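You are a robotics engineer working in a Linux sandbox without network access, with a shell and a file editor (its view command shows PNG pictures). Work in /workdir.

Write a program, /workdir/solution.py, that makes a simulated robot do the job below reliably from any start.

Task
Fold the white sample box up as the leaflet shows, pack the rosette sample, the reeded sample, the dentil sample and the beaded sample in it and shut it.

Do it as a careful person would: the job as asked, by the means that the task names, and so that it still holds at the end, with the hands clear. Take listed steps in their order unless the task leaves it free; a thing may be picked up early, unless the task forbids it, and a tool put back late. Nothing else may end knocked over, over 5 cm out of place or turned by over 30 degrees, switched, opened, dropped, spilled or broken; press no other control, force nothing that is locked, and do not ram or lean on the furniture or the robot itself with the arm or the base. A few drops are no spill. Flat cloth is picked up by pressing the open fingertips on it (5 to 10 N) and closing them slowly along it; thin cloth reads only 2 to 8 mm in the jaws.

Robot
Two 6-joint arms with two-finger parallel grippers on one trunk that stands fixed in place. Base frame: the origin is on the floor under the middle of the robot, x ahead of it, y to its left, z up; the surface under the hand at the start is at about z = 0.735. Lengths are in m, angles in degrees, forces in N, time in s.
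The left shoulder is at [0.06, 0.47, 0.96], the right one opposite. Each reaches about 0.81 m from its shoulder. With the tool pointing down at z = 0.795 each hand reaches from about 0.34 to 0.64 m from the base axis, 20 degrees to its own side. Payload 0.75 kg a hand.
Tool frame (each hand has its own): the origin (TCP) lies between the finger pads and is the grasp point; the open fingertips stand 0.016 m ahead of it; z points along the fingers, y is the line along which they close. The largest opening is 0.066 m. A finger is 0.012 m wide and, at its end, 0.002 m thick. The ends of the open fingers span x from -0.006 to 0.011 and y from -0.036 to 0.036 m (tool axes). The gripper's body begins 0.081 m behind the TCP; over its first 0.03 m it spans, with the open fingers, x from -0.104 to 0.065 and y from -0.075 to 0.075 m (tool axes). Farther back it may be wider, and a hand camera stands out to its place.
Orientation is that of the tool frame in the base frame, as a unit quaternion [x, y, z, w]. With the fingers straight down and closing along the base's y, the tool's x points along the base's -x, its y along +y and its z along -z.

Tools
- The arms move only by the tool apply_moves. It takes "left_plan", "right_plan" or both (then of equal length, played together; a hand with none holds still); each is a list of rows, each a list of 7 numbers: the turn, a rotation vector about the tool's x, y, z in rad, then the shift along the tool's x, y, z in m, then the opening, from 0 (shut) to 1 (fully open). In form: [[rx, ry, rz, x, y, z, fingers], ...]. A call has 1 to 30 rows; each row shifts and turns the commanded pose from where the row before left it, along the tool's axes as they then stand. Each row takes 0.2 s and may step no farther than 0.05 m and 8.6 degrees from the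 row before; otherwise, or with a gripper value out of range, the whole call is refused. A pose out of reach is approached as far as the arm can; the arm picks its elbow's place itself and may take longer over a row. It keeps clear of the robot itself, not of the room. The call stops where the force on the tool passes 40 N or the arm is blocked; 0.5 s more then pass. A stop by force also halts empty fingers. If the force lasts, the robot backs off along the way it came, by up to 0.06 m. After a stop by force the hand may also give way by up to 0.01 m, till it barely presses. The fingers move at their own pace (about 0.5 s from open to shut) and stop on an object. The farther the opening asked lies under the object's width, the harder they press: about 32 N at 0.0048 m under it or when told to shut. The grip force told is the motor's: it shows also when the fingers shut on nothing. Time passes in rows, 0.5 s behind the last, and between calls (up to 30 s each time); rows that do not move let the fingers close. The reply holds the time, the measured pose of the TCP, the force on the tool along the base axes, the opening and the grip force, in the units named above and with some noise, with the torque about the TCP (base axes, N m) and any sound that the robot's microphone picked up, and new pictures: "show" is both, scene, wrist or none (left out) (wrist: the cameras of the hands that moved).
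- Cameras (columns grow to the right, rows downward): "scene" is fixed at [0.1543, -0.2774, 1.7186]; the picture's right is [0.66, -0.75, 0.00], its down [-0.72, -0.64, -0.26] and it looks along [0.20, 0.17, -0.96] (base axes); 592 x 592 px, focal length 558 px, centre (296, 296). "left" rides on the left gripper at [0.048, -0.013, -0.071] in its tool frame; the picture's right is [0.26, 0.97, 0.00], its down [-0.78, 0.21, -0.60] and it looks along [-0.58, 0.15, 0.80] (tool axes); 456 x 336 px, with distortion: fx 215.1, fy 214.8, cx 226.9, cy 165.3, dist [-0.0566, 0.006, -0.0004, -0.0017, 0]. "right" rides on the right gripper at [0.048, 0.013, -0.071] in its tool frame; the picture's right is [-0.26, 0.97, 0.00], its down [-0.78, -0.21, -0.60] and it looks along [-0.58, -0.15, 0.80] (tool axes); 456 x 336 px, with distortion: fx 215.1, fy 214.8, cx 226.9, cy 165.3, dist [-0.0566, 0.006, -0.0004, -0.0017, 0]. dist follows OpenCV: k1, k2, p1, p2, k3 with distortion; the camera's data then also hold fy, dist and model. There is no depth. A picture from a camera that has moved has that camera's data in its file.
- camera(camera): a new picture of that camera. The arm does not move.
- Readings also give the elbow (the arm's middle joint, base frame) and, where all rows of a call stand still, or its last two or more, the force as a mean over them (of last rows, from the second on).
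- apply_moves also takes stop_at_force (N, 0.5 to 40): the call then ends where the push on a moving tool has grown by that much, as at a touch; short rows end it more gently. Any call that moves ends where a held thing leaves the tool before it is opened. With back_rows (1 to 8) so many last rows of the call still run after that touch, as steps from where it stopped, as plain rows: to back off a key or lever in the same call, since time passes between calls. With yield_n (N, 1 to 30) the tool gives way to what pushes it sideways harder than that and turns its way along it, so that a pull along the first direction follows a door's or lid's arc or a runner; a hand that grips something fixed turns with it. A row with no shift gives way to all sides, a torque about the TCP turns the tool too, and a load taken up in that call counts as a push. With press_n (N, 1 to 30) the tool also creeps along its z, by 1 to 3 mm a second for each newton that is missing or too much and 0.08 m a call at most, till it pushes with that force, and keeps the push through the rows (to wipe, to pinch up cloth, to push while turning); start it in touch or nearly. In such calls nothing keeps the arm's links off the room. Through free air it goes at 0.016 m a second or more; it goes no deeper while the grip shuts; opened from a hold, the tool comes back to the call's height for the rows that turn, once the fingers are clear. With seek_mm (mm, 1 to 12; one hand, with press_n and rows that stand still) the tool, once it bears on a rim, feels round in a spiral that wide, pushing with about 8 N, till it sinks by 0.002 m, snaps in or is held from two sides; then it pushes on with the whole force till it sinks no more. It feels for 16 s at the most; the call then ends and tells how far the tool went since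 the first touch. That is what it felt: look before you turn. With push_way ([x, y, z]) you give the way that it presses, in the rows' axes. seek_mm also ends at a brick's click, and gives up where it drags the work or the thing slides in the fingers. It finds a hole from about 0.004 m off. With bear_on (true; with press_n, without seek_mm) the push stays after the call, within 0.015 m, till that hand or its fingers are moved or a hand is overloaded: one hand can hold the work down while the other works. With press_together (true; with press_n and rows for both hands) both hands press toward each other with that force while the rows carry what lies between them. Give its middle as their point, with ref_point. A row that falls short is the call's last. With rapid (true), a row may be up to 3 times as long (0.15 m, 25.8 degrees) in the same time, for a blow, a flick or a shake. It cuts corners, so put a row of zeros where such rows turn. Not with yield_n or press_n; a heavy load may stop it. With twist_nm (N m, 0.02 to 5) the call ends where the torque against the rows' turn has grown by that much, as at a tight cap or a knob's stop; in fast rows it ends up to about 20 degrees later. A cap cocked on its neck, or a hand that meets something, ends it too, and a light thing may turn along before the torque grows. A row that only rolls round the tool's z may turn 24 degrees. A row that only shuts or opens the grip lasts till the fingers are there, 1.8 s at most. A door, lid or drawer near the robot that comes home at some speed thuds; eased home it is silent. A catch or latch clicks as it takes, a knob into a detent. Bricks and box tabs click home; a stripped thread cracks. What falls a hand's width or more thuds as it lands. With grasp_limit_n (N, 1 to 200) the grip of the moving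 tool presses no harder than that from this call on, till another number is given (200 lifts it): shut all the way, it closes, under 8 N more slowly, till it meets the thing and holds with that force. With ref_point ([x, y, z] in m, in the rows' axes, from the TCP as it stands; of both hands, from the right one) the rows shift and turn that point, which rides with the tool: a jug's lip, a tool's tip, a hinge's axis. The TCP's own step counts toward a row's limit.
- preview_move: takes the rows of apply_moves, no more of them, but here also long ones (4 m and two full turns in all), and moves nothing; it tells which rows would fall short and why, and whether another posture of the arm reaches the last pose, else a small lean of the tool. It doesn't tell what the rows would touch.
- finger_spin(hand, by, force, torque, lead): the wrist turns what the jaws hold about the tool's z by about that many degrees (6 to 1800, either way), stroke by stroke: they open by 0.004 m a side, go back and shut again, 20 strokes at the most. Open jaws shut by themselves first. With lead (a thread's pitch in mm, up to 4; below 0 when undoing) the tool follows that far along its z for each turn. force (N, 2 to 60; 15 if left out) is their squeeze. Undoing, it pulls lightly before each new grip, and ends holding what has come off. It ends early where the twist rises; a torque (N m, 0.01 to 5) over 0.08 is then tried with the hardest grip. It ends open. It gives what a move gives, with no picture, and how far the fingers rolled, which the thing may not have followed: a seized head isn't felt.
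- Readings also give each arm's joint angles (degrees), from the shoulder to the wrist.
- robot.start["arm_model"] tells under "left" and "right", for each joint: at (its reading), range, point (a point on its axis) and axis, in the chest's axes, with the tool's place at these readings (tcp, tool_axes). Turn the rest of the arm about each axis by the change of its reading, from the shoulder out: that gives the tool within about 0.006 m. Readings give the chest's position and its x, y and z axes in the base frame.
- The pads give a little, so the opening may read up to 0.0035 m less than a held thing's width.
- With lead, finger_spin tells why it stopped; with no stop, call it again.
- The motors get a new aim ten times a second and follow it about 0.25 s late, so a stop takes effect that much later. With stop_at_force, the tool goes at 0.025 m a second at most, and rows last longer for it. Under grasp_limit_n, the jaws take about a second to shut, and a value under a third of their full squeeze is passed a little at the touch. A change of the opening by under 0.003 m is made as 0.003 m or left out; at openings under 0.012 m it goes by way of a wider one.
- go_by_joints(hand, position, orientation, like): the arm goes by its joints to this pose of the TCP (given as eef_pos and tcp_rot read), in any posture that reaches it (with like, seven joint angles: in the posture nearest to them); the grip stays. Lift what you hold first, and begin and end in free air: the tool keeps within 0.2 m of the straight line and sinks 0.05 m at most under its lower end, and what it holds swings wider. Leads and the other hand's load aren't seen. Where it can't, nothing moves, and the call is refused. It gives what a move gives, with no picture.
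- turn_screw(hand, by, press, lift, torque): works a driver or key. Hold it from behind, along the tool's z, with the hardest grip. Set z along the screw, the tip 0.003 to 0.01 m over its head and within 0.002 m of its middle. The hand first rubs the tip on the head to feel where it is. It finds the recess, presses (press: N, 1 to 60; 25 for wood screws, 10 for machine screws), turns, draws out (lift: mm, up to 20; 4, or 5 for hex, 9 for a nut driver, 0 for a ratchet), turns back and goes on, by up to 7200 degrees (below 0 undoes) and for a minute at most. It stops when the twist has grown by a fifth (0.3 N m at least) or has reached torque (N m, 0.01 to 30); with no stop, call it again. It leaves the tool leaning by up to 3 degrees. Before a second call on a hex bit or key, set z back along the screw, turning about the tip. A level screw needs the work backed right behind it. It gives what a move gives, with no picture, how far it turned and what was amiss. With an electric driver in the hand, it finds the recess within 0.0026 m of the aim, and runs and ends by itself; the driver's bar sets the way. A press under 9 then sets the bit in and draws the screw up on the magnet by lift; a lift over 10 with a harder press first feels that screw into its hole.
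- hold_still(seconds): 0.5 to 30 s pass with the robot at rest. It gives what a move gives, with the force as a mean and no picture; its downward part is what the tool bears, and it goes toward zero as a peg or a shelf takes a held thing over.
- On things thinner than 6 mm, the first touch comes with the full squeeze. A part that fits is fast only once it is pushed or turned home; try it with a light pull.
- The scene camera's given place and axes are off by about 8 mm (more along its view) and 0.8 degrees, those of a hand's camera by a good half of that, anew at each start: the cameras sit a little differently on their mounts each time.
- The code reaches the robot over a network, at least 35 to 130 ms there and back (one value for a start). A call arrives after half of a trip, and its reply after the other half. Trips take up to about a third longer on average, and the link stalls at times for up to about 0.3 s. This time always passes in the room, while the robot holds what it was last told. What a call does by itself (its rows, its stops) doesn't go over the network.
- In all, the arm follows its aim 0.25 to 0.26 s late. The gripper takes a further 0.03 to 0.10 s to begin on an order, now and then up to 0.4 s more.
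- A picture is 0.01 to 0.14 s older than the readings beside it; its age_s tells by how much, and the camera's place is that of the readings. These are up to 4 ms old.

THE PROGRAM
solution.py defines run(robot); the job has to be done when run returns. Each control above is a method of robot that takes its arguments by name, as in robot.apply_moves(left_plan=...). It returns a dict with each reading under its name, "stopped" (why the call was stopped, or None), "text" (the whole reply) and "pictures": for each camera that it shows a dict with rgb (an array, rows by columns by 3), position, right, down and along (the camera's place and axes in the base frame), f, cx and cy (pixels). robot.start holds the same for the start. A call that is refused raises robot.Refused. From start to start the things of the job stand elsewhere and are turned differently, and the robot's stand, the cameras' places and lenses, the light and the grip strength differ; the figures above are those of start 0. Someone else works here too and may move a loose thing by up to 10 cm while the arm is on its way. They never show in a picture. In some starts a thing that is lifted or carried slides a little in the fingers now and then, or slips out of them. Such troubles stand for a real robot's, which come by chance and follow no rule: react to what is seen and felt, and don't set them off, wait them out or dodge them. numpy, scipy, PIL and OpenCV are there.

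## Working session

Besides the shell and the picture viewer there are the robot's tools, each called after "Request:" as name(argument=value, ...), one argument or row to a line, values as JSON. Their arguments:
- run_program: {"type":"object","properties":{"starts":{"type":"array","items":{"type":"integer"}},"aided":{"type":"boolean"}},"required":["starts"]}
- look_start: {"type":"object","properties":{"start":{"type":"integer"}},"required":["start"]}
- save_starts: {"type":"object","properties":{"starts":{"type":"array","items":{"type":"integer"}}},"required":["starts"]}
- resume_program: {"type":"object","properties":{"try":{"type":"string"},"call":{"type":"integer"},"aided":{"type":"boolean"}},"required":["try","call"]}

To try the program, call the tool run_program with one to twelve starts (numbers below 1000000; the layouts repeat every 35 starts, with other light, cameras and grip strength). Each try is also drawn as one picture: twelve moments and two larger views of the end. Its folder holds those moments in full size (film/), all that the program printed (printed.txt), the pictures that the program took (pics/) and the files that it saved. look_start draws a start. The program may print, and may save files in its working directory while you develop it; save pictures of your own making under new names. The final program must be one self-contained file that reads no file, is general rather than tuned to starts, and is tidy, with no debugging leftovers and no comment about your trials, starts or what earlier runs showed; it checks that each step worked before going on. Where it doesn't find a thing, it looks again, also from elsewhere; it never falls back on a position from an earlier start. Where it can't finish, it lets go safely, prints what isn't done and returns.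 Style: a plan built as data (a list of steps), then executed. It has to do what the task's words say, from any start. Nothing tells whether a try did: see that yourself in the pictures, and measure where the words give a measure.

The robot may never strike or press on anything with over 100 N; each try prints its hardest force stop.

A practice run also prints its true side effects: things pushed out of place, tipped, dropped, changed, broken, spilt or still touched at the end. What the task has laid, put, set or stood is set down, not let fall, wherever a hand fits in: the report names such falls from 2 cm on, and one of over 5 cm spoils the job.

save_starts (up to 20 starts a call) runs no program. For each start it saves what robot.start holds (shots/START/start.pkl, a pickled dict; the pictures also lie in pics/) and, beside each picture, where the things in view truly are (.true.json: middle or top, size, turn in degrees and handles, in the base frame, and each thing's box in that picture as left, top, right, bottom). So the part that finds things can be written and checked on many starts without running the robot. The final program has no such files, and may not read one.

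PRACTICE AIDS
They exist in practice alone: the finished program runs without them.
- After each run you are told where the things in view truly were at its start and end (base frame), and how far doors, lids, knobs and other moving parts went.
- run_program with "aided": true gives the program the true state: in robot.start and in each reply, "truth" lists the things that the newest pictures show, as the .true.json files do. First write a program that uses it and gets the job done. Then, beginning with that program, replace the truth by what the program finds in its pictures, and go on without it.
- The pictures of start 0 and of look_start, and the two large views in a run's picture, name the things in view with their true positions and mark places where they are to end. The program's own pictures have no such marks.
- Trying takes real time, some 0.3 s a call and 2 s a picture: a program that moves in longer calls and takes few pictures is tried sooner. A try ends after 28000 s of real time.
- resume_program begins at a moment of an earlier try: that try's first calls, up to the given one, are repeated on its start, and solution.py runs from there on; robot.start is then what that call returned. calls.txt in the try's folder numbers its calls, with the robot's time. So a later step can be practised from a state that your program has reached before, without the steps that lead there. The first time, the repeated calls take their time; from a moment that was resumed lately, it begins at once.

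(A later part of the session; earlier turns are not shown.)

```bash
cd /workdir; cat src/a_base.py
```

```text
"""Fold the white sample box as the leaflet shows, pack the four samples in it and shut it.

Lengths are in metres, angles in degrees (joint vectors in radians), forces in newtons.
The box's own frame has its origin under the middle of its base, u to its right, v toward the lid
and z up. Every hinge's angle is 0 in the flat blank and 90 in the finished box.
"""
import re
from collections import Counter, namedtuple
from contextlib import contextmanager, suppress
from copy import copy
from dataclasses import dataclass, field, replace
from itertools import product

import cv2
import numpy as np
from scipy import ndimage
from scipy.optimize import approx_fprime
from scipy.spatial import cKDTree
from scipy.spatial.transform import Rotation

TABLE = 0.735
CARD = 0.003
WIDEST = 0.066
UP = np.array([0.0, 0.0, 1.0])


class Trouble(Exception):
    """Something did not go as it should; the step may be tried again."""


class Slipped(Trouble):
    """What the jaws held has left them."""


# ---------------------------------------------------------------------------------- geometry

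def wrap(angle):
    return (angle + 180) % 360 - 180


def arrow(angle):
    """Unit vector in a plane."""
    return np.array([np.cos(np.radians(angle)), np.sin(np.radians(angle))])


def heading(azimuth):
    """Level unit vector."""
    return np.append(arrow(azimuth), 0)


def spin(axis, radians):
    """Rotation matrix about a unit axis."""
    x, y, z = axis
    k = np.array([[0, -z, y], [z, 0, -x], [-y, x, 0]])
    return np.eye(3) + np.sin(radians) * k + (1 - np.cos(radians)) * k @ k


def yawed(angle):
    return spin(UP, np.radians(angle))


def rotvec(matrix):
    return Rotation.from_matrix(matrix).as_rotvec()


def turned(vector):
    return Rotation.from_rotvec(vector).as_matrix()


def steps(start, end, count):
    """Even steps from start (left out) to end."""
    return np.linspace(start, end, max(1, int(count)) + 1)[1:]


def tool(jaw, lean=0.0, toward=None):
    """Axes of a tool that points down, closes along azimuth jaw and leans toward an azimuth."""
    toward = jaw if toward is None else toward
    tilt = spin(heading(toward + 90), np.radians(lean))
    return tilt @ yawed(jaw - 90) @ np.diag([-1.0, 1.0, -1.0])


def outer_finger(azimuth):
    """Which finger (+1 or -1) of a leaning() tool stands toward the azimuth."""
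    return 1 if abs(wrap(azimuth - 90)) <= 90 else -1


def leaning(azimuth, lean):
    """Axes of a tool that closes along an azimuth and leans toward it, its bracket ahead."""
    return tool(azimuth if outer_finger(azimuth) > 0 else azimuth + 180, lean, azimuth)


# ------------------------------------------------------------------------------------ motion

JOINTS = [0, 1, 3, 4, 5, 6]                                 # the readings that are real joints
SLACK = np.radians([0.13, 0.7, 0.3, 0.15, 0.3, 0.23])       # lag of each joint from friction
SLACK_GAIN = np.radians(0.065)                              # and more of it for each N m of load
DROOP = np.radians([0, 0.19, 0.15, 0.65, 0.5, 0])           # for each N m of the arm's own weight
STIFFNESS = np.array([100.0, 140, 200, 40, 80, 20])         # N m per radian
FINGERTIP, PALM = np.array([0.0035, 0.0, 0.016]), np.array([-0.02, 0.0, -0.12])


class Arm:
    """Kinematics of one arm."""

    def __init__(self, start, side):
        model, chest = start["arm_model"][side], np.array(start["chest position"])
        axes = np.array(model["axis"])[JOINTS]
        self.axes = axes / np.linalg.norm(axes, axis=1, keepdims=True)
        self.points = np.array(model["point"])[JOINTS] + chest
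        self.rest = np.radians(model["at"])[JOINTS]
        self.limits = np.radians(np.array(model["range"])[JOINTS])
        self.limits[2, 0] = np.radians(18)          # the robot can't steer an arm that is nearly stretched
        self.tcp = np.array(model["tcp"]) + chest
        self.tool = Rotation.from_matrix(np.array(model["tool_axes"]).T).as_matrix()

    def corrected(self, error):
        """The arm as it truly is, given its joints' zero errors and the shift and tilt of its foot."""
        true, tilt, foot = copy(self), turned(error[9:12]), self.points[0]
        true.rest, true.axes, true.tool = self.rest - error[:6], self.axes @ tilt.T, tilt @ self.tool
        true.points, true.tcp = ((at - foot) @ tilt.T + foot + error[6:9] for at in (self.points, self.tcp))
        return true

    def forward(self, joints):
        """Place of the TCP, axes of the tool and the Jacobian."""
        turn, shift, axes, points = np.eye(3), np.zeros(3), [], []
        for axis, point, angle in zip(self.axes, self.points, joints - self.rest):
            axes.append(turn @ axis)
            points.append(turn @ point + shift)
            own = spin(axis, angle)
            shift, turn = shift + turn @ (point - own @ point), turn @ own
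        place = turn @ self.tcp + shift
        return place, turn @ self.tool, np.hstack([np.cross(axes, place - points), axes]).T

    def inverse(self, place, axes, joints):
        """Joints near the given ones that reach a pose, or come close to it at the end of the reach."""
        weights = np.array([1, 1, 1, 0.15, 0.15, 0.15])
        for _ in range(30):
            at, frame, jacobian = self.forward(joints)
            error, jacobian = np.append(place - at, rotvec(axes @ frame.T)) * weights, jacobian * weights[:, None]
            miss = np.linalg.norm(error)
            if miss < 1e-5:
                break
            step = np.linalg.solve(jacobian.T @ jacobian + (0.2 * miss + 1e-8) * np.eye(6), jacobian.T @ error)
            joints = joints + step
        if miss > 0.03:
            raise Trouble("a place is out of reach")
        return joints

    def torques(self, joints, force, point):
        """What the joints bear of a force on a point of the tool."""
        _, axes, jacobian = self.forward(joints)
        return jacobian.T @ np.append(force, np.cross(axes @ point, force))

    def own_weight(self, joints):
        return self.torques(joints, -UP * 9, PALM) + np.eye(6)[1] * 4 * np.sin(joints[1] + 0.2)

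    def margin(self, joints):
        """Degrees left to the nearest joint limit."""
        return np.degrees(min((joints - self.limits[:, 0]).min(), (self.limits[:, 1] - joints).min()))


@dataclass
class Way:
    """Where a fingertip is to be: that of finger +1 or -1, or with 0 the middle between them."""
    point: np.ndarray
    axes: np.ndarray
    opening: float = 0.0
    finger: int = 0
    force: np.ndarray = field(default_factory=lambda: np.zeros(3))
    rows: int = 0               # rows to get there in; 0 takes as many as the distance asks for
    squeeze: bool = False       # order the jaws shut, though they stand at the opening

    @property
    def tip(self):
        return FINGERTIP + [0, self.finger * self.opening / 2, 0]

    @property
    def tcp(self):
        return self.point - self.axes @ self.tip

    def shifted(self, by, **changes):
        return replace(self, point=self.point + by, **changes)

    def backed(self, distance, **changes):
        """Drawn back along the fingers."""
        return self.shifted(-self.axes[:, 2] * distance, **changes)


Command = namedtuple("Command", "place axes order")         # a pose of the TCP as it is read, and the jaws' order


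def in_rows(starts, queue):
    """Split the hands' commands into steps that are short enough for one row each."""
    for ends in queue:
        moves = [(start, end.place - start.place, rotvec(start.axes.T @ end.axes), end.order)
                 for start, end in zip(starts, ends)]
        count = max(max(np.linalg.norm(shift) / 0.049, np.degrees(np.linalg.norm(turn)) / 8.5)
                    for _, shift, turn, _ in moves) + 1
        for t in steps(0, 1, count):
            yield [Command(start.place + shift * t, start.axes @ turned(turn * t), order)
                   for start, shift, turn, order in moves]
        starts = ends


def row_between(start, end):
    return [*rotvec(start.axes.T @ end.axes).tolist(), *(start.axes.T @ (end.place - start.place)).tolist(), end.order]


class Hand:
    """One arm, moved in true coordinates with its friction, sag and zero errors taken out."""

    def __init__(self, rig, side):
        self.rig, self.side = rig, side
        self.sign = 1 if side == "left" else -1
        self.arm = self.true = Arm(rig.reply, side)         # as it is read, and as it is
        self.mount = np.zeros(6)                            # shift and turn of the camera from its told place
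        self.sag = np.zeros(6)
        self.tip, self.order = FINGERTIP, 1.0
        self.parked = self.unsure = False
        self.resync()

    def reading(self, name):
        return self.rig.reply[f"{self.side}_{name}"]

    @property
    def opening(self):
        return self.reading("opening")

    def joints(self):
        """The read joint angles, refined by the finer reading of the TCP."""
        joints = np.radians(self.reading("joint angles"))[JOINTS]
        place, _, jacobian = self.arm.forward(joints)
        linear = jacobian[:3]
        miss = np.array(self.reading("eef_pos")) - place
        return joints + linear.T @ np.linalg.solve(linear @ linear.T + 0.01 * np.eye(3), miss)

    def pose(self, joints):
        return self.true.forward(joints)[:2]

    def fingertip(self, joints=None):
        place, axes = self.pose(self.joints() if joints is None else joints)
        return place + axes @ self.tip

    def aimed(self):
        """The present aim, as a way without force."""
        place, axes = self.pose(self.aim)
        return Way(place + axes @ FINGERTIP, axes, self.order * WIDEST)

    def holding(self, joints):
        """The command that holds the arm in a posture against its weight alone."""
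        return Command(*self.arm.forward(joints - DROOP * self.arm.own_weight(joints) - self.sag)[:2], self.order)

    def unstrain(self):
        self.aim, self.drift, self.extra, self.force = self.joints(), np.zeros(6), np.zeros(6), np.zeros(3)

    def resync(self):
        """Be commanded to stay where the hand is, as the robot sees to at a stop."""
        self.unstrain()
        self.sent = self.holding(self.aim)

    def follow(self, place, axes, joints):
        joints = self.true.inverse(place, axes, joints)
        if self.arm.margin(joints) < -20:
            raise Trouble("a place lies beyond the joints' limits")
        return joints

    def posture(self, way):
        """Joints that reach a way with the elbow up and the wrist not flipped."""
        reach = way.tcp - self.arm.points[1]
        swing = np.arctan2(reach[1], reach[0])
        roll = np.arctan2(-way.axes[1, 0], -way.axes[0, 0]) - swing
        seed = np.array([-swing * self.sign, 0.5, 1.0, 0, 1.4, roll * self.sign])
        joints = np.radians(wrap(np.degrees(self.true.inverse(way.tcp, way.axes, seed))))
        if joints[4] < 0:
            joints[3:] = joints[3] + np.pi, -joints[4], joints[5] + np.pi
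        return self.follow(way.tcp, way.axes, np.radians(wrap(np.degrees(joints))))

    def margin(self, ways):
        """Degrees left to the joints' limits along a path; negative where it can't be followed."""
        try:
            path = [self.posture(ways[0])]
            for way in ways[1:]:
                path.append(self.follow(way.tcp, way.axes, path[-1]))
        except Trouble:
            return -20.0
        return min(self.arm.margin(joints) - 2000 * np.linalg.norm(self.pose(joints)[0] - way.tcp)
                   for joints, way in zip(path, ways))

    def command(self, joints, order, force):
        """The command that brings the joints to an aim and makes the fingertip push with a force."""
        joints = np.clip(joints, *(self.arm.limits + [0.02, -0.02]).T)
        self.drift = np.clip(self.drift + (joints - self.aim) / np.radians(0.04), -1, 1)
        self.aim, self.order, self.force, self.parked = joints, float(np.clip(order, 0, 1)), force, False
        friction = (SLACK + SLACK_GAIN * np.abs(self.arm.own_weight(joints))) * self.drift
        return self.holding(joints + friction + self.arm.torques(joints, force, self.tip) / STIFFNESS + self.extra)

    def commands_to(self, way, stride=0.02):
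        """Commands that take the fingertip straight to a way."""
        self.tip = way.tip
        start, frame = self.fingertip(self.aim), self.pose(self.aim)[1]
        turn, order, force = rotvec(frame.T @ way.axes), self.order, self.force
        count = way.rows or np.ceil(max(np.linalg.norm(way.point - start) / stride,
                                        np.degrees(np.linalg.norm(turn)) / 6))
        commands = []
        for t in steps(0, 1, count):
            axes = frame @ turned(turn * t)
            joints = self.follow(start + (way.point - start) * t - axes @ way.tip, axes, self.aim)
            shut = way.squeeze or not way.opening
            commands.append(self.command(joints, 0 if shut else order + (way.opening / WIDEST - order) * t,
                                         force + (way.force - force) * t))
        return commands

    def move(self, *ways, stride=0.02, free=False, **options):
        """Go through ways. After a move in free air the arm's sag is measured anew."""
        if free:
            self.extra = np.zeros(6)
        with self.rig.planning(self):
            commands = [command for way in ways for command in self.commands_to(way, stride)]
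        self.rig.play({self: commands}, **options)
        if free:
            self.learn_sag()

    def learn_sag(self):
        error = self.joints() - self.aim
        if np.abs(error).max() < np.radians(1.2):
            self.sag = self.sag + 0.2 * error

    def settle(self, within=0.0012):
        """Nudge the joints till the fingertip is where it should be; one that turns back stays short."""
        for _ in range(4):
            if np.linalg.norm(self.fingertip() - self.fingertip(self.aim)) < within:
                return
            error = self.aim - self.joints()
            off = np.abs(error) > np.radians([0.05, 0.06, 0.07, 0.12, 0.12, 0.5])
            nudge = error * off * np.where(np.sign(error) * self.drift > 0.5, 1, -0.5)
            self.extra = np.clip(self.extra + nudge, -0.02, 0.02)
            self.drift = np.where(off, np.sign(error), self.drift)
            self.rig.play({self: [self.command(self.aim, self.order, self.force)]})

    def travel(self, way, height=0.11, **options):
        """Draw back to a height over the table, cross over and come down along the fingers."""
        def raised(low):
            return low.backed(max(0, TABLE + height - low.point[2]) / max(0.5, -low.axes[2, 2]), rows=0)

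        self.lift()
        self.extra = np.zeros(6)
        with self.rig.planning(self):
            commands = self.commands_to(raised(self.aimed()), 0.03)
            top, start, order = raised(way), self.aim, self.order
            end = self.posture(top)
            count = max(np.degrees(np.abs(end - start).max()) / 7,
                        np.linalg.norm(top.point - self.fingertip(start)) / 0.035) + 1
            commands += [self.command(start + (end - start) * t, order + (way.opening / WIDEST - order) * t,
                                      np.zeros(3)) for t in steps(0, 1, count)]
            commands += self.commands_to(replace(way, rows=0), 0.025)
        self.rig.play({self: commands}, **options)
        self.learn_sag()

    def approach(self, way, over=0.03, **options):
        """Travel to a way near a surface, slowly at the end, and settle there."""
        self.travel(way.shifted(UP * over), **options)
        self.move(way, stride=0.008, free=True)
        self.settle()

    def press(self, point, axes, force):
        """Set the shut fingertips on a point and bear down on it."""
        way = Way(point, axes, rows=3)
        self.travel(way.shifted(UP * 0.03))
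        self.move(way.shifted(UP * 0.006, rows=0), stride=0.008, free=True)
        self.settle(0.002)
        self.move(way, replace(way, force=-UP * force))

    @property
    def pressing(self):
        return self.force[2] < -4

    def lift(self, height=0.02):
        """Come off what the hand bears on, in one row so as not to drag it."""
        if self.pressing:
            way = self.aimed()
            outward = (way.point - self.arm.points[1]) * [1, 1, 0]
            self.move(way.shifted(UP * height + outward / np.linalg.norm(outward) * 0.006, rows=1))

    @property
    def rest(self):
        return Way(np.array([0.33, 0.3 * self.sign, TABLE + 0.19]), tool(90), WIDEST)

    def park(self, height=0.11):
        if not self.parked:
            self.travel(self.rest, height)
            self.parked = True
        if self.unsure:
            self.start()

    def start(self):
        """Go to rest by the joints, from when on the commanded pose is known exactly."""
        joints = self.posture(self.rest)
        place, axes, _ = self.arm.forward(joints)
        self.rig.take(self.rig.robot.go_by_joints(
            hand=self.side, position=place.tolist(), orientation=Rotation.from_matrix(axes).as_quat().tolist(),
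            like=np.insert(np.degrees(joints), 2, 0).tolist()))
        self.drift, self.aim, self.sent = np.sign(joints - self.aim), joints, Command(place, axes, self.order)
        self.parked, self.unsure = True, False


class Rig:
    """The link to the robot, with its latest reply."""

    def __init__(self, robot):
        self.robot, self.reply = robot, robot.start
        self.clicks = 0
        self.left, self.right = Hand(self, "left"), Hand(self, "right")

    def other(self, hand):
        return self.right if hand is self.left else self.left

    @contextmanager
    def planning(self, *hands):
        """Leave the hands as they were if their moves can't be planned."""
        before = [dict(vars(hand)) for hand in hands]
        try:
            yield
        except Trouble:
            for hand, state in zip(hands, before):
                vars(hand).update(state)
            raise

    def take(self, reply):
        self.reply = reply
        self.clicks += sum(line.count("click") for line in re.findall(r"heard:.*", reply["text"]))

    def wait(self, seconds):
        self.take(self.robot.hold_still(seconds=seconds))

    def play(self, plans, pardons=0, **options):
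        """Send one hand or both through commands. A stop raises Trouble, but it is pardoned so many
        times if the robot only believes that it has lost something."""
        total = max(len(commands) for commands in plans.values())
        queue = list(in_rows([hand.sent for hand in plans],
                             zip(*(commands + commands[-1:] * (total - len(commands)) for commands in plans.values()))))
        stopped = None
        while queue and not stopped:
            self.take(self.robot.apply_moves(**options, **{
                f"{hand.side}_plan": list(map(row_between, (hand.sent, *commands), commands))
                for hand, commands in zip(plans, zip(*queue[:30]))}))
            stopped = self.reply["stopped"]
            done = int((re.findall(r"row (\d+)", stopped) or [1])[0]) if stopped else min(30, len(queue))
            for hand, command in zip(plans, queue[done - 1]):
                hand.sent = command
                if f"{hand.side} hand out of reach" in self.reply["text"]:
                    hand.unsure = True
                    if np.linalg.norm(hand.reading("eef_pos") - command.place) > 0.04:
                        stopped = stopped or f"the {hand.side} arm has fallen short"
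            queue = queue[done:]
        if not stopped:
            return
        slipped, hands = "held thing" in stopped, (self.left, self.right)
        self.left.unsure = self.right.unsure = True
        if slipped and pardons:
            rest = {hand: [hand.sent] for hand in hands}
            rest.update((hand, list(commands)) for hand, commands in zip(plans, zip(*queue)))
            for hand in hands:
                hand.sent = hand.holding(hand.joints())
            self.play(rest, pardons - 1)
            return
        for hand in hands:
            hand.order = hand.sent.order
            hand.resync()
        raise (Slipped if slipped else Trouble)(stopped)

    def together(self, left_ways, right_ways):
        with self.planning(self.left, self.right):
            plans = {hand: [command for way in ways for command in hand.commands_to(way)]
                     for hand, ways in ((self.left, left_ways), (self.right, right_ways))}
        self.play(plans)
```

```bash
cd /workdir; cat src/e_job.py
```

```text
# ------------------------------------------------------------------------------ looking, moving

# Where the box stands for each part of the work: x, y, yaw.
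FOR_LEFT_SIDE = (0.318, 0.04, -90.0)
FOR_SIDES = (0.318, -0.03, -90.0)
FOR_FRONT = (0.355, -0.01, 0.0)
FOR_LID = (0.35, -0.06, 0.0)
ASIDE = (0.42, -0.43)               # where the tray waits meanwhile

CAMERA, GAZE = np.array([0.048, 0.0, -0.071]), np.array([-0.37, 0.0, 0.929])     # in the tool's axes
HAND_CORNERS = np.array([(x, y * side, z) for side in (1, -1) for x, y, z in (
    (0, 0.036, 0.016), (0, 0.075, -0.081), (-0.104, 0.025, -0.085), (-0.104, 0.025, -0.135), (0.065, 0.03, -0.06))])
Hold = namedtuple("Hold", "u v force lean bracket", defaults=(22, 0))


def stance(point, axes, distance):
    """The way from which a hand's camera sees a point clear of the fingers."""
    return Way(point + axes @ (FINGERTIP - CAMERA - GAZE * distance), axes, WIDEST)


def in_free_air(way):
    """Whether the whole hand stays above the robot's own platform and short of the leaflet."""
    x, _, z = (way.tcp + HAND_CORNERS @ way.axes.T).T
    return z.min() > TABLE + 0.115 and x.min() > 0.17 and x.max() < 0.61


class Bench:
    """What the robot knows of the things on the table, and how it looks at them and shifts them."""

    def __init__(self, robot):
        self.rig = Rig(robot)
        self.left, self.right = self.rig.left, self.rig.right
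        self.calibration = Calibration([self.left, self.right])
        self.box, self.hold = Box(), None
        self.loose = {}             # the hinges being worked on, and between which angles each may stand
        self.locked = set()         # the hinges that can no longer move
        self.tray = self.tray_home = None

    @property
    def headroom(self):
        """Height over the table at which the fingers pass over the box."""
        return 0.21 if self.box["back wall"] > 10 and self.box["lid"] < 75 else 0.11

    def park(self):
        for hand in sorted((self.left, self.right), key=lambda hand: hand.pressing):
            hand.park(self.headroom)

    def scene(self):
        return View(self.rig.robot.camera(camera="scene")["pictures"]["scene"])

    def picture(self, hand, way=None):
        if way:
            hand.travel(way, self.headroom)
        self.rig.wait(0.5)
        return View(self.rig.robot.camera(camera=hand.side)["pictures"][hand.side], hand)

    def view_of(self, hand, point, distance=0.33, lean=24):
        """A picture of a point, taken from the hand's own side."""
        ways = [stance(point, tool(90, lean + more, toward * hand.sign), distance)
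                for more in (0, 8, 17, 28) for toward in (50, 90)]
        return self.picture(hand, max(ways, key=lambda way: min(3, hand.margin([way]))))

    def calibrate(self, count):
        """Take pictures of the flat blank from postures of all sorts, and fit the arms to them."""
        calibration, kept = self.calibration, len(self.calibration.shots)
        calibration.begin(self.box)
        for hand in (self.left, self.right):
            self.park()
            for way in self.postures(hand, count):
                if calibration.add(self.picture(hand, way)):
                    box, misfits = calibration.solve()
            if sum(shot[0].hand is hand for shot in calibration.shots[kept:]) < count // 2:
                misfits = np.full(kept + 1, np.inf)
                break
        self.park()
        if np.percentile(misfits[kept:], 80) > 40:
            del calibration.shots[kept:], calibration.poses[-1]
            raise Trouble("the pictures of the blank don't agree")
        self.box = box

    def postures(self, hand, count):
        """Ways to look at the blank that differ as much as they can, in a short round."""
        ways = [stance(self.box.at(0, v), tool(jaw, lean, toward * hand.sign), distance)
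                for jaw in range(0, 360, 45) for v, distance in ((-0.03, 0.25), (0.14, 0.25), (0.06, 0.42))
                for lean, toward in ((0, 0), (35, 90), (52, 70), (45, 120), (30, 0), (30, 180), (25, -70))]
        ways = [way for way in ways if in_free_air(way) and way.point[1] * -hand.sign < 0.2 and hand.margin([way]) > 6]
        if len(ways) < 3:
            raise Trouble("the blank is out of the hand's sight")
        joints = np.array([hand.posture(way) for way in ways]) * [3, 3, 2, 1.5, 1.5, 0.8]
        gaps = np.linalg.norm(joints[:, None] - joints, axis=2)
        chosen = [gaps.sum(axis=1).argmin()]
        while len(chosen) < min(count, len(ways)):
            chosen.append(gaps[chosen].min(axis=0).argmax())
        tour = [chosen.pop(0)]
        while chosen:
            tour.append(chosen.pop(gaps[tour[-1], chosen].argmin()))
        return [ways[i] for i in tour]

    def find_box(self):
        """Search the whole table for the box, from the fixed camera or else from the hands'."""
        self.park()
        anywhere = self.box.placed((0.40, 0.08, 0))
        for hand in (None, self.left, self.right):
            view = self.view_of(hand, anywhere.at(0, 0.1 * hand.sign), 0.45) if hand else self.scene()
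            self.park()
            box, score = search_box(view, anywhere, (0.3, 180), (0.015, 6))
            if score > 0.3:
                self.box = box
                return
        raise Trouble("the box is not to be seen")

    def read_box(self, views):
        """Fit the box to pictures. Given two of them, all angles of the loose hinges are tried."""
        loose = list(self.loose.items()) if len(views) > 1 else []

        def fitted(box):
            box = fit_box(views, box).box
            if len(loose) > 1:
                box = scan_hinges(views, box, dict(loose[:2]), 8)
            for hinge in loose:
                box = scan_hinges(views, box, dict([hinge]), 3)
            return fit_box(views, box, sorted({*box.angles, *dict(loose)} - self.locked), reach=6)

        fit = fitted(self.box)
        if fit.matched < 100 or fit.agreement < 0.8:
            moved = search_box(views[0], self.box, (0.14, 40), (0.01, 5))[0]
            fit = max(fit, fitted(moved), key=lambda fit: fit.matched * fit.agreement)
        return fit

    def look(self, hand, v=0.05, z=0.0, twice=False):
        """Bring the box's pose and angles up to date from above it; look from elsewhere if need be."""
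        for shift, distance in ((0, 0.33), (0.06, 0.42), (-0.05, 0.36)):
            before, views = self.box, []
            for aside, lean in ((-0.04, 16), (0.02, 40)):
                point = before.at(0, v + shift, z) + [0, aside * hand.sign, 0]
                views.append(self.view_of(hand, point, distance, lean))
                if len(views) > twice:
                    fit = self.read_box(views)
                    if fit.agreement > 0.85:
                        break
            if fit.matched >= 60 and fit.agreement >= 0.65:
                self.box = fit.box
                if np.linalg.norm(fit.box.at(0, v) - before.at(0, v)) < 0.05:
                    return self.box
        self.find_box()
        raise Trouble("the box is not where it was")

    def stage(self, station, worker, hold=None):
        """Have the box at a station, with the other hand holding it down or out of the way."""
        helper = self.rig.other(worker)
        if hold and hold == self.hold and helper.pressing:
            return
        if hold:
            self.park()
        else:
            helper.park(self.headroom)
        for _ in range(7):
            off = self.look(helper if hold else worker).pose - station
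            if np.abs(off[:2]).max() < (0.035 if self.box["lid"] > 30 else 0.014) and abs(wrap(off[2])) < 7:
                break
            self.park()
            (self.carry if max(self.box["left side"], self.box["right side"]) > 75 else self.slide)(station)
            self.park()
        else:
            raise Trouble("the box can't be brought to its place")
        if hold:
            toward = 90 * helper.sign
            helper.press(self.box.at(hold.u, hold.v, CARD), tool(90 + hold.bracket, hold.lean, toward), hold.force)
            self.hold = hold

    @staticmethod
    def drag(hand, start, end, axes):
        hand.press(start, axes, 6)
        hand.move(Way(end, axes, force=-UP * 6), stride=0.012)
        hand.lift()

    def slide(self, station):
        """Slide the flat blank under one fingertip, or turn it under two."""
        middle, goal = (box.at(0, 0.058, CARD) for box in (self.box, Box(*station)))
        turn = wrap(station[2] - self.box.yaw)
        if abs(turn) < 6 or np.linalg.norm(goal - middle) > 0.05:
            hand = self.left if middle[1] > -0.03 else self.right
            self.drag(hand, middle, goal, tool(90, 20, 110 * hand.sign))
            turn = 0
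        else:
            sweep = np.clip(turn * 1.2, -80, 80)
            times = steps(0, 1, max(abs(sweep) / 5, np.linalg.norm(goal - middle) / 0.008))
            paths = [[Way(middle + (goal - middle) * t + hand.sign * 0.085 * heading(90 + sweep * (t - 0.5)),
                          tool(90, 20, 110 * hand.sign), force=-UP * 6, rows=1) for t in (0, *times)]
                     for hand in (self.left, self.right)]
            for hand, path in zip((self.left, self.right), paths):
                hand.press(path[0].point, path[0].axes, 6)
            self.rig.together(*paths)
            self.left.lift()
            self.right.lift()
            turn = sweep / 1.2
        yaw = self.box.yaw + turn
        self.box = self.box.placed((*(goal - 0.058 * heading(yaw + 90))[:2], yaw))

    def carry(self, station):
        """Take the box by a standing side and slide it over the table."""
        change = np.append(station[:2] - self.box.pose[:2], wrap(station[2] - self.box.yaw))
        times = steps(0, 1, max(3, abs(change[2]) / 5, np.linalg.norm(change[:2]) / 0.007))
        boxes = [self.box.placed(self.box.pose + change * [min(1, t / 0.6), min(1, t / 0.6), t]) for t in (0, *times)]
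        options = [(hand, [Way(box.at(sign * 0.0925, v, 0.028), tool(box.yaw + jaw), rows=1) for box in boxes])
                   for hand in (self.right, self.left) for sign, side in SIDES.items()
                   for v in (0, -0.03, 0.03) for jaw in (0, 180) if self.box[f"{side} side"] > 75]
        hand, path = max(options, key=lambda option: min(15, option[0].margin(option[1][::3] + option[1][-1:])))
        self.grip(hand, path[0], 0.03, 0.035, 10)
        hand.move(*path[1:])
        hand.settle(0.0015)
        self.box = boxes[-1]
        self.let_go(hand, path[-1], 0.016, 0.04)

    def grip(self, hand, way, opening, back, force, width=CARD):
        """Come along the fingers to a way and shut them on what is there."""
        ready = replace(way, opening=opening, rows=0)
        hand.travel(ready.backed(back), self.headroom, grasp_limit_n=force)
        hand.move(ready, stride=0.011, free=True)
        hand.settle(0.0015)
        hand.move(replace(way, rows=1))
        if hand.reading("finger_force") < 3:
            self.rig.wait(1)
        self.check_grip(hand, width)

    @staticmethod
    def check_grip(hand, width=CARD):
        if not max(0.0008, width - 0.005) < hand.opening < width + 0.004:
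            raise Slipped(f"the jaws read {hand.opening * 1000:.0f} mm in place of {width * 1000:.0f}")

    @staticmethod
    def let_go(hand, way, opening, back):
        hand.extra = np.zeros(6)
        hand.move(replace(way, opening=opening, squeeze=False, rows=2), pardons=2)
        hand.move(way.backed(back, opening=opening, squeeze=False, rows=3))

    def look_for_tray(self):
        if self.tray is None:
            self.tray = find_tray(self.scene(), (0.42, -0.2), 0.22)[0]
        for distance, span in ((0.33, 0.15), (0.45, 0.28), (0.33, 0.15)):
            pose, score = find_tray(self.view_of(self.right, np.append(self.tray[:2], TABLE), distance), self.tray, span)
            if score > 0.5:
                near, self.tray = np.linalg.norm(pose[:2] - self.tray[:2]) < 0.06, pose
                if near:
                    return pose
        self.tray = None
        raise Trouble("the tray is not to be seen")

    def move_tray(self, goal):
        """Draw the tray along with a fingertip set in its middle."""
        for _ in range(3):
            pose = self.look_for_tray()
            if np.linalg.norm(pose[:2] - goal[:2]) < 0.015:
                return
            self.tray = np.append(goal[:2], pose[2])
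            self.drag(self.right, *(np.append(end[:2], TABLE + TRAY_FLOOR) for end in (pose, goal)), tool(120))
        raise Trouble("the tray doesn't follow the finger")
```

```bash
cd /workdir; cat src/f_fold.py | sed -n 1,330p
```

```text
# -------------------------------------------------------------------------------------- the job

BEHIND_FRONT = Hold(-0.008, 0.028, 14, lean=42, bracket=180)
LOCKED = {**{hinge: 90 for hinge in PANELS if hinge.endswith(("side", "ear", "front wall"))}, "inner wall": 180}
OVER_LID = (0.07, 0.06)             # the point (v, z) to look at while the lid stands open
SPAN = 0.036                        # the opening of the jaws that tuck the flap in


def on_lid(wall, lid, along, off=0.0):
    """Point (v, z) so far along the lid from its hinge and so far off its middle plane, inward."""
    return (np.array([BACK, CARD / 2]) + (LID - BACK) * arrow(wall)
            + along * arrow(wall + lid) + off * arrow(wall + lid + 90))


def on_flap(wall, lid, flap, along, off=0.0):
    total = wall + lid + flap
    return on_lid(wall, lid, FLAP - LID) + along * arrow(total) + off * arrow(total + 90)


def on_inner_wall(wall, curl, along, off=0.0):
    """Point (v, z) so far along the inner wall and so far off its middle plane, outward."""
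    front = 180 - wall
    return (np.array([FRONT, CARD / 2]) + (FRONT - FOLD) * arrow(front)
            + (FOLD - INNER) * arrow(front - share_of_top(curl))
            + along * arrow(front - curl) + off * arrow(front - curl + 90))


def between(keys, count):
    """Even steps from each row of keys to the next; count tells how many for a pair."""
    keys = np.array(keys, float)
    return [[start + (end - start) * t for t in steps(0, 1, count(start, end))] for start, end in zip(keys, keys[1:])]


class Job(Bench):
    """The steps of the job. Each looks first, does what is left to do and checks it."""

    def survey(self):
        self.left.start()
        self.right.start()
        self.find_box()
        self.calibrate(6)

    def clear_bench(self):
        self.left.park()
        if self.tray_home is None:
            self.tray_home = self.look_for_tray()
        self.move_tray(ASIDE)

    def lay_blank(self):
        self.stage(FOR_LEFT_SIDE, self.left)
        self.calibrate(6)

    def pinch_up(self, hand, hinge, edge, outward, width):
        """Start a flat panel's fold: one finger stands behind its crease, the other lifts its edge."""
        azimuth = self.box.yaw + outward
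        out, inner = heading(azimuth), -outer_finger(azimuth)
        wide = width + 0.014
        level = np.degrees(0.0021 / wide)
        way = Way(self.box.at(*edge, CARD) - out * (width + 0.008), leaning(azimuth, level), wide, inner)
        hand.travel(way.shifted(UP * 0.03), grasp_limit_n=14)
        hand.move(way.shifted(UP * 0.005), stride=0.008, free=True)
        hand.settle(0.001)
        hand.move(replace(way, rows=3), replace(way, force=-UP * 4, rows=2))
        way = way.shifted(out * 0.006, opening=width + 0.002, force=-UP * 4, rows=4)
        hand.move(way)
        way = replace(way, force=-UP * 10, rows=2)
        hand.move(way)
        way = replace(way, squeeze=True, rows=4)
        hand.move(way)
        with suppress(Trouble):
            hand.move(*(replace(way, axes=leaning(azimuth, lean), rows=1) for lean in steps(level, -42, 18)))
            hand.order = hand.opening / WIDEST
            hand.move(replace(way, axes=leaning(azimuth, -42), opening=hand.opening + 0.004,
                              force=np.zeros(3), squeeze=False, rows=2))
        hand.order = hand.opening / WIDEST
        free = hand.aimed()
        hand.move(free.shifted(UP * 0.004, rows=2), free.shifted(UP * 0.04 - out * 0.01, axes=leaning(azimuth, -28), rows=4))
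        self.box = self.box.folded({hinge: 18})

    def start_fold(self, station, hand, hinge, edge, outward, width):
        """Pinch a panel up till its edge stands high enough for a finger to get under it."""
        self.stage(station, hand)
        for _ in range(4):
            if self.look(hand, edge[1] * 0.6, twice=True)[hinge] > 9:
                return
            self.pinch_up(hand, hinge, edge, outward, width)
        raise Trouble(f"the {hinge} stays flat")

    def start_side(self, sign):
        station, hand = (FOR_SIDES, self.right) if sign > 0 else (FOR_LEFT_SIDE, self.left)
        self.start_fold(station, hand, f"{SIDES[sign]} side", (sign * 0.139, 0), 90 - 90 * sign, 0.048)

    @staticmethod
    def sweep(hand, crease, outward, top, seconds):
        """Get a finger under a started panel and sweep it well past its place, since card springs back."""
        out, toward = heading(outward), 90 * hand.sign

        def way(angle, radius=0.038, push=0.0):
            radial, normal = (arrow(a) @ [out, UP] for a in (angle, angle + 90))
            return Way(crease + radial * radius - normal * CARD / 2, leaning(toward, 44), 0.02, outer_finger(toward),
                       normal * push, 1)

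        hand.approach(way(0, 0.06).shifted(UP * 0.008, rows=0), 0.026)
        hand.move(way(0, 0.04).shifted(UP * 0.0055, rows=4))
        hand.move(*(way(angle, push=2.5) for angle in np.linspace(16, top, top // 6 + 1)))
        hand.settle(0.0015)
        hand.rig.wait(seconds)
        hand.extra = np.zeros(6)
        hand.move(*(way(angle) for angle in steps(top, top / 2, 7)), replace(way(top / 2, 0.068), rows=3))

    def fold_side(self, sign):
        hand, hinge = self.right if sign > 0 else self.left, f"{SIDES[sign]} side"
        self.stage(FOR_SIDES, hand, Hold(0, 0, 9))
        box = self.look(hand, 0)
        self.box = box.folded({hinge: 86, **{f"{SIDES[sign]} {end} ear": -10 for end in ("front", "back")}})
        self.sweep(hand, box.at(sign * SIDE, 0, CARD / 2), box.yaw + 90 - 90 * sign, 144, 12)
        self.expect(hinge, 78, hand, 0)

    def expect(self, hinge, least, *viewpoint):
        angle = self.look(*viewpoint, twice=True)[hinge]
        if angle < least:
            raise Trouble(f"the {hinge} stands at {angle:.0f} degrees")

    def roll_panel(self, hand, way, start, top, force, back=0.04, seconds=12):
        """Take a free panel by its faces, swing it round its crease, hold it there and ease it back."""
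        self.grip(hand, way(start), 0.04, back, force)
        hand.move(*(way(angle) for angle in steps(start, top, (top - start) / 6.3)))
        self.check_grip(hand)
        self.rig.wait(seconds)
        hand.move(*(way(angle) for angle in steps(top, 0.6 * top, 8)))
        self.check_grip(hand)
        self.let_go(hand, way(0.6 * top), 0.016, back + 0.005)

    def fold_ear(self, sign, end):
        hand, hinge = self.left if end > 0 else self.right, f"{SIDES[sign]} {'back' if end > 0 else 'front'} ear"
        self.stage(FOR_FRONT, hand, Hold(0, -0.145 if end > 0 else 0.15, 8))
        box = self.look(hand, 0.07 * end)
        self.box = box.folded({hinge: 45})

        def way(angle, jaw):
            azimuth = box.yaw + end * (90 + sign * angle)
            return Way(box.at(sign * SIDE, end * EAR, 0.031) + heading(azimuth) * 0.036, tool(azimuth + jaw), rows=1)

        jaw = max((90, -90), key=lambda jaw: min(20, hand.margin([way(a, jaw) for a in range(-10, 147, 12)])) - jaw / 90)
        self.roll_panel(hand, lambda angle: way(angle, jaw), box[hinge], 146, 8, 0.035)
        self.box = box.folded({hinge: 87})

    def start_front(self):
        self.start_fold(FOR_FRONT, self.right, "inner wall", (0, -0.170), -90, 0.045)

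    def break_front(self):
        """Loosen the creases along the front wall's top; stiff, they would push the ears in and not bend."""
        hand = self.right
        self.stage(FOR_FRONT, hand, Hold(0, -0.084, 12, lean=35))
        box = self.look(hand, -0.05)
        self.sweep(hand, box.at(0, FOLD - 0.005, 0.004), box.yaw - 90, 120, 8)
        self.box = box.folded({"inner wall": 68})
        self.expect("inner wall", 45, hand, -0.05)

    def lift_front(self):
        """Take the inner wall and stand the front wall up by it; that sinks half way back."""
        hand, top = self.right, 86
        self.stage(FOR_FRONT, hand, BEHIND_FRONT)
        box = self.look(hand, -0.05, twice=True)
        start = box["front wall"]
        if start > 38:
            return

        def way(wall):
            curl = min(box["inner wall"], 106 - wall)
            return Way(box.at(0.036, *on_inner_wall(wall, curl, 0.024)), leaning(box.yaw - 90, 90 - wall - curl), rows=1)

        self.roll_panel(hand, way, start, top, 12)
        self.box = box.folded({"front wall": 50, "inner wall": 48})
        self.expect("front wall", 38, hand, -0.05)

    def roll_front(self):
        """One finger rolls the inner wall over the ears while the other pushes the front wall upright."""
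        hand, u = self.right, 0.05
        self.stage(FOR_FRONT, hand, BEHIND_FRONT)
        box = self.box
        toward = box.yaw - 90
        outer = outer_finger(toward)

        def way(wall, curl, push=2):
            points = 180 - wall - curl
            tip = on_inner_wall(wall, curl, 0.03, CARD / 2) - 0.002 * arrow(60) * np.clip(points / 90, 0, 1)
            span = tip - [FRONT, CARD / 2] - 0.024 * arrow(180 - wall) - CARD / 2 * arrow(270 - wall)
            lean = np.clip(np.degrees(np.arctan2(span[1], span[0])), 0, 60)
            return Way(box.at(u, *tip), leaning(toward, lean), min(np.linalg.norm(span), 0.056), -outer,
                       box.way(0, *arrow(points - 90)) * push, 1)

        keys = [(45, 35), (60, 90), (88, 105), (90, 135), (90, 160)]
        self.rig.clicks = 0
        hand.travel(way(*keys[0], 0), grasp_limit_n=30)
        hand.settle(0.002)
        for part in between(keys, lambda start, end: 12):
            hand.move(*(way(*key) for key in part), pardons=2)
        self.box = box.folded({"front wall": 90, "inner wall": 180, "left front ear": 90, "right front ear": 90})
        astride = Way(box.at(u, FRONT - CARD / 2, 0.022), leaning(toward, 0), 0.026, outer, rows=2)
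        hand.move(astride, pardons=2, grasp_limit_n=200)
        low = astride.shifted(-UP * 0.013, force=-UP * 3, rows=5)
        hand.move(low, pardons=2)
        hand.move(replace(low, opening=0.018, force=np.zeros(3), rows=2),
                  replace(low, opening=0.0095, force=np.zeros(3), squeeze=True, rows=4), pardons=2)
        self.rig.wait(3)
        self.check_grip(hand, 0.0095)

    def press_tabs(self, top):
        """Bear down on the inner wall and let it play in the right hand's jaws till its tabs drop in."""
        left, right = self.left, self.right
        holding = replace(right.aimed(), force=-UP * 2, rows=1)
        for shift in (0, 0.003, -0.003):
            left.press(top + self.box.way(0, shift), tool(155, 25), 14)
            for opening in (0, 0.0097, 0):
                right.move(replace(holding, opening=opening), pardons=2, grasp_limit_n=4)
                self.rig.wait(4)
                if self.rig.clicks >= 2:
                    return
        left.park()
        raise Trouble("the tabs don't click home")

    def lock_front(self):
        """While the right hand keeps the double wall together, the left presses its tabs into the base."""
        left, right = self.left, self.right
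        right.unstrain()
        right.move(replace(right.aimed(), force=-UP * 2, rows=2), pardons=2)
        top = right.fingertip() + self.box.way(-0.11, 0.0015)
        self.press_tabs(np.append(top[:2], TABLE + 0.053))
        self.let_go(right, right.aimed(), 0.03, 0.06)
        right.park()
        left.move(replace(left.aimed(), force=-UP * 16, rows=3))
        self.rig.wait(6)
        left.park()
        self.expect("front wall", 80, right, -0.02)
        self.box, self.locked = self.box.folded(LOCKED), set(LOCKED)

    def start_flap(self):
        self.start_fold(FOR_LID, self.left, "lid flap", (0, 0.290), 90, 0.038)

    def under_lid(self, tip, lean, push, wall_and_lid):
        """Shut fingers that push the lid from behind, at a point (v, z)."""
        return Way(self.box.at(0, *tip), leaning(self.box.yaw + 90, lean), rows=1,
                   force=self.box.way(0, *arrow(wall_and_lid + 90)) * push)

    def raise_back(self):
        """Get under the flap and lift the lid till the back wall is upright; it sinks half way back."""
        hand = self.left
        self.stage(FOR_LID, hand, Hold(0, -0.01, 10))
        box = self.look(hand, 0.15)

        def way(wall, lid, flap, lean, depth, push=1.5):
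            tip = on_flap(wall, lid, flap, 0.038, -0.0035) - depth * arrow(max(wall + lid + flap, 108 - lean))
            return self.under_lid(np.maximum(tip, [0, 0.004]), lean, push, wall + lid)

        hand.approach(replace(self.under_lid((0.302, 0.007), 45, 0, 0), rows=0), 0.027, grasp_limit_n=30)
        hand.move(replace(self.under_lid((0.285, 0.004), 45, 0, 0), rows=4))
        keys = [(0, 0, 18, 45, 0.006), (2, 2, 22, 45, 0.014), (8, 5, 24, 55, 0.024), (20, 7, 24, 62, 0.026),
                (50, 8, 22, 62, 0.024), (88, 9, 22, 55, 0.022)]
        self.box = box.folded({"back wall": 43, "lid flap": 22})
        for part in between(keys, lambda start, end: max(5, (end - start)[:2].sum() / 2)):
            hand.move(*(way(*key) for key in part))
        self.rig.wait(10)
        hand.move(*(way(*key, push=0) for key in between([keys[-1], (35, 0, 18, 62, 0.02)], lambda *_: 16)[0]))
        hand.move(hand.aimed().backed(0.05))
        self.expect("back wall", 30, hand, *OVER_LID)

    def look_at_lid(self):
        return self.look(self.left, *OVER_LID, twice=True)

    def fold_wing(self, sign):
        hand, hinge = self.left, f"{SIDES[sign]} lid wing"
        self.stage(FOR_LID, hand, Hold(0, -0.01, 10))
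        for top in (162, 166, None):
            box = self.look_at_lid()
            if box[hinge] > 85:
                return
            if not top:
                raise Trouble(f"the {hinge} stands at {box[hinge]:.0f} degrees")
            slope = box["back wall"] + box["lid"]
            along, inward, outward = box.way(0, *arrow(slope)), box.way(0, *arrow(slope + 90)), box.way(sign, 0)
            crease = box.at(sign * WING, *on_lid(box["back wall"], box["lid"], 0.221 - LID))

            def way(angle, jaw):
                radial, normal = (arrow(a) @ [outward, inward] for a in (angle, angle + 90))
                fingers = -(arrow(8) @ [along, radial])
                return Way(crease + radial * 0.037, np.column_stack([np.cross(normal * jaw, fingers), normal * jaw, fingers]), rows=1)

            jaw = max((1, -1), key=lambda jaw: hand.margin([way(angle, jaw) for angle in range(0, top + 1, 11)]))
            self.roll_panel(hand, lambda angle: way(angle, jaw), box[hinge], top, 30)
            self.box = box.folded({hinge: 88})

    def fold_flap(self):
        """The flap is left short of square, so that it will press on the front wall and hold the lid."""
        hand = self.left
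        self.stage(FOR_LID, hand, Hold(0, -0.01, 10))
        for top in (101, 104, None):
            box = self.look_at_lid()
            start = box["lid flap"]
            if start > 52:
                return
            if not top:
                raise Trouble(f"the lid flap stands at {start:.0f} degrees")

            def way(flap):
                wall = box["back wall"] - 10 * np.clip((flap - start) / (top - start), 0, 1)
                return Way(box.at(0, *on_flap(wall, box["lid"], flap, 0.024)),
                           leaning(box.yaw + 90, 90 - wall - box["lid"] - flap), rows=1)

            self.roll_panel(hand, way, start, top, 10, seconds=8)
            self.box = box.folded({"lid flap": 59, "back wall": box["back wall"] - 7})

    def look_for_sample(self, name):
        """Find a sample on the tray or near it, then look at it from straight above."""
        tray, box = np.append(self.tray[:2], TABLE), self.box.at(0, 0)
        for point, distance in ((tray, 0.3), (tray, 0.42), ((tray + box) / 2, 0.4), (box - [0, 0.12, 0], 0.36)):
            view = self.view_of(self.right, point, distance, 22)
            pose, score = find_sample(view, name, point, 0.2)
            if score > 0.45:
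                above = stance(np.append(pose[:2], TABLE), tool(90, 22, 0), 0.23)
                pose, score = find_sample(self.picture(self.right, above), name, pose, 0.03)
                if score > 0.55:
                    return pose
        raise Trouble(f"the {name} sample is not to be seen")

    def pack(self, name):
        hand, kind = self.right, SAMPLES[name]
        self.stage(FOR_LID, hand)
```

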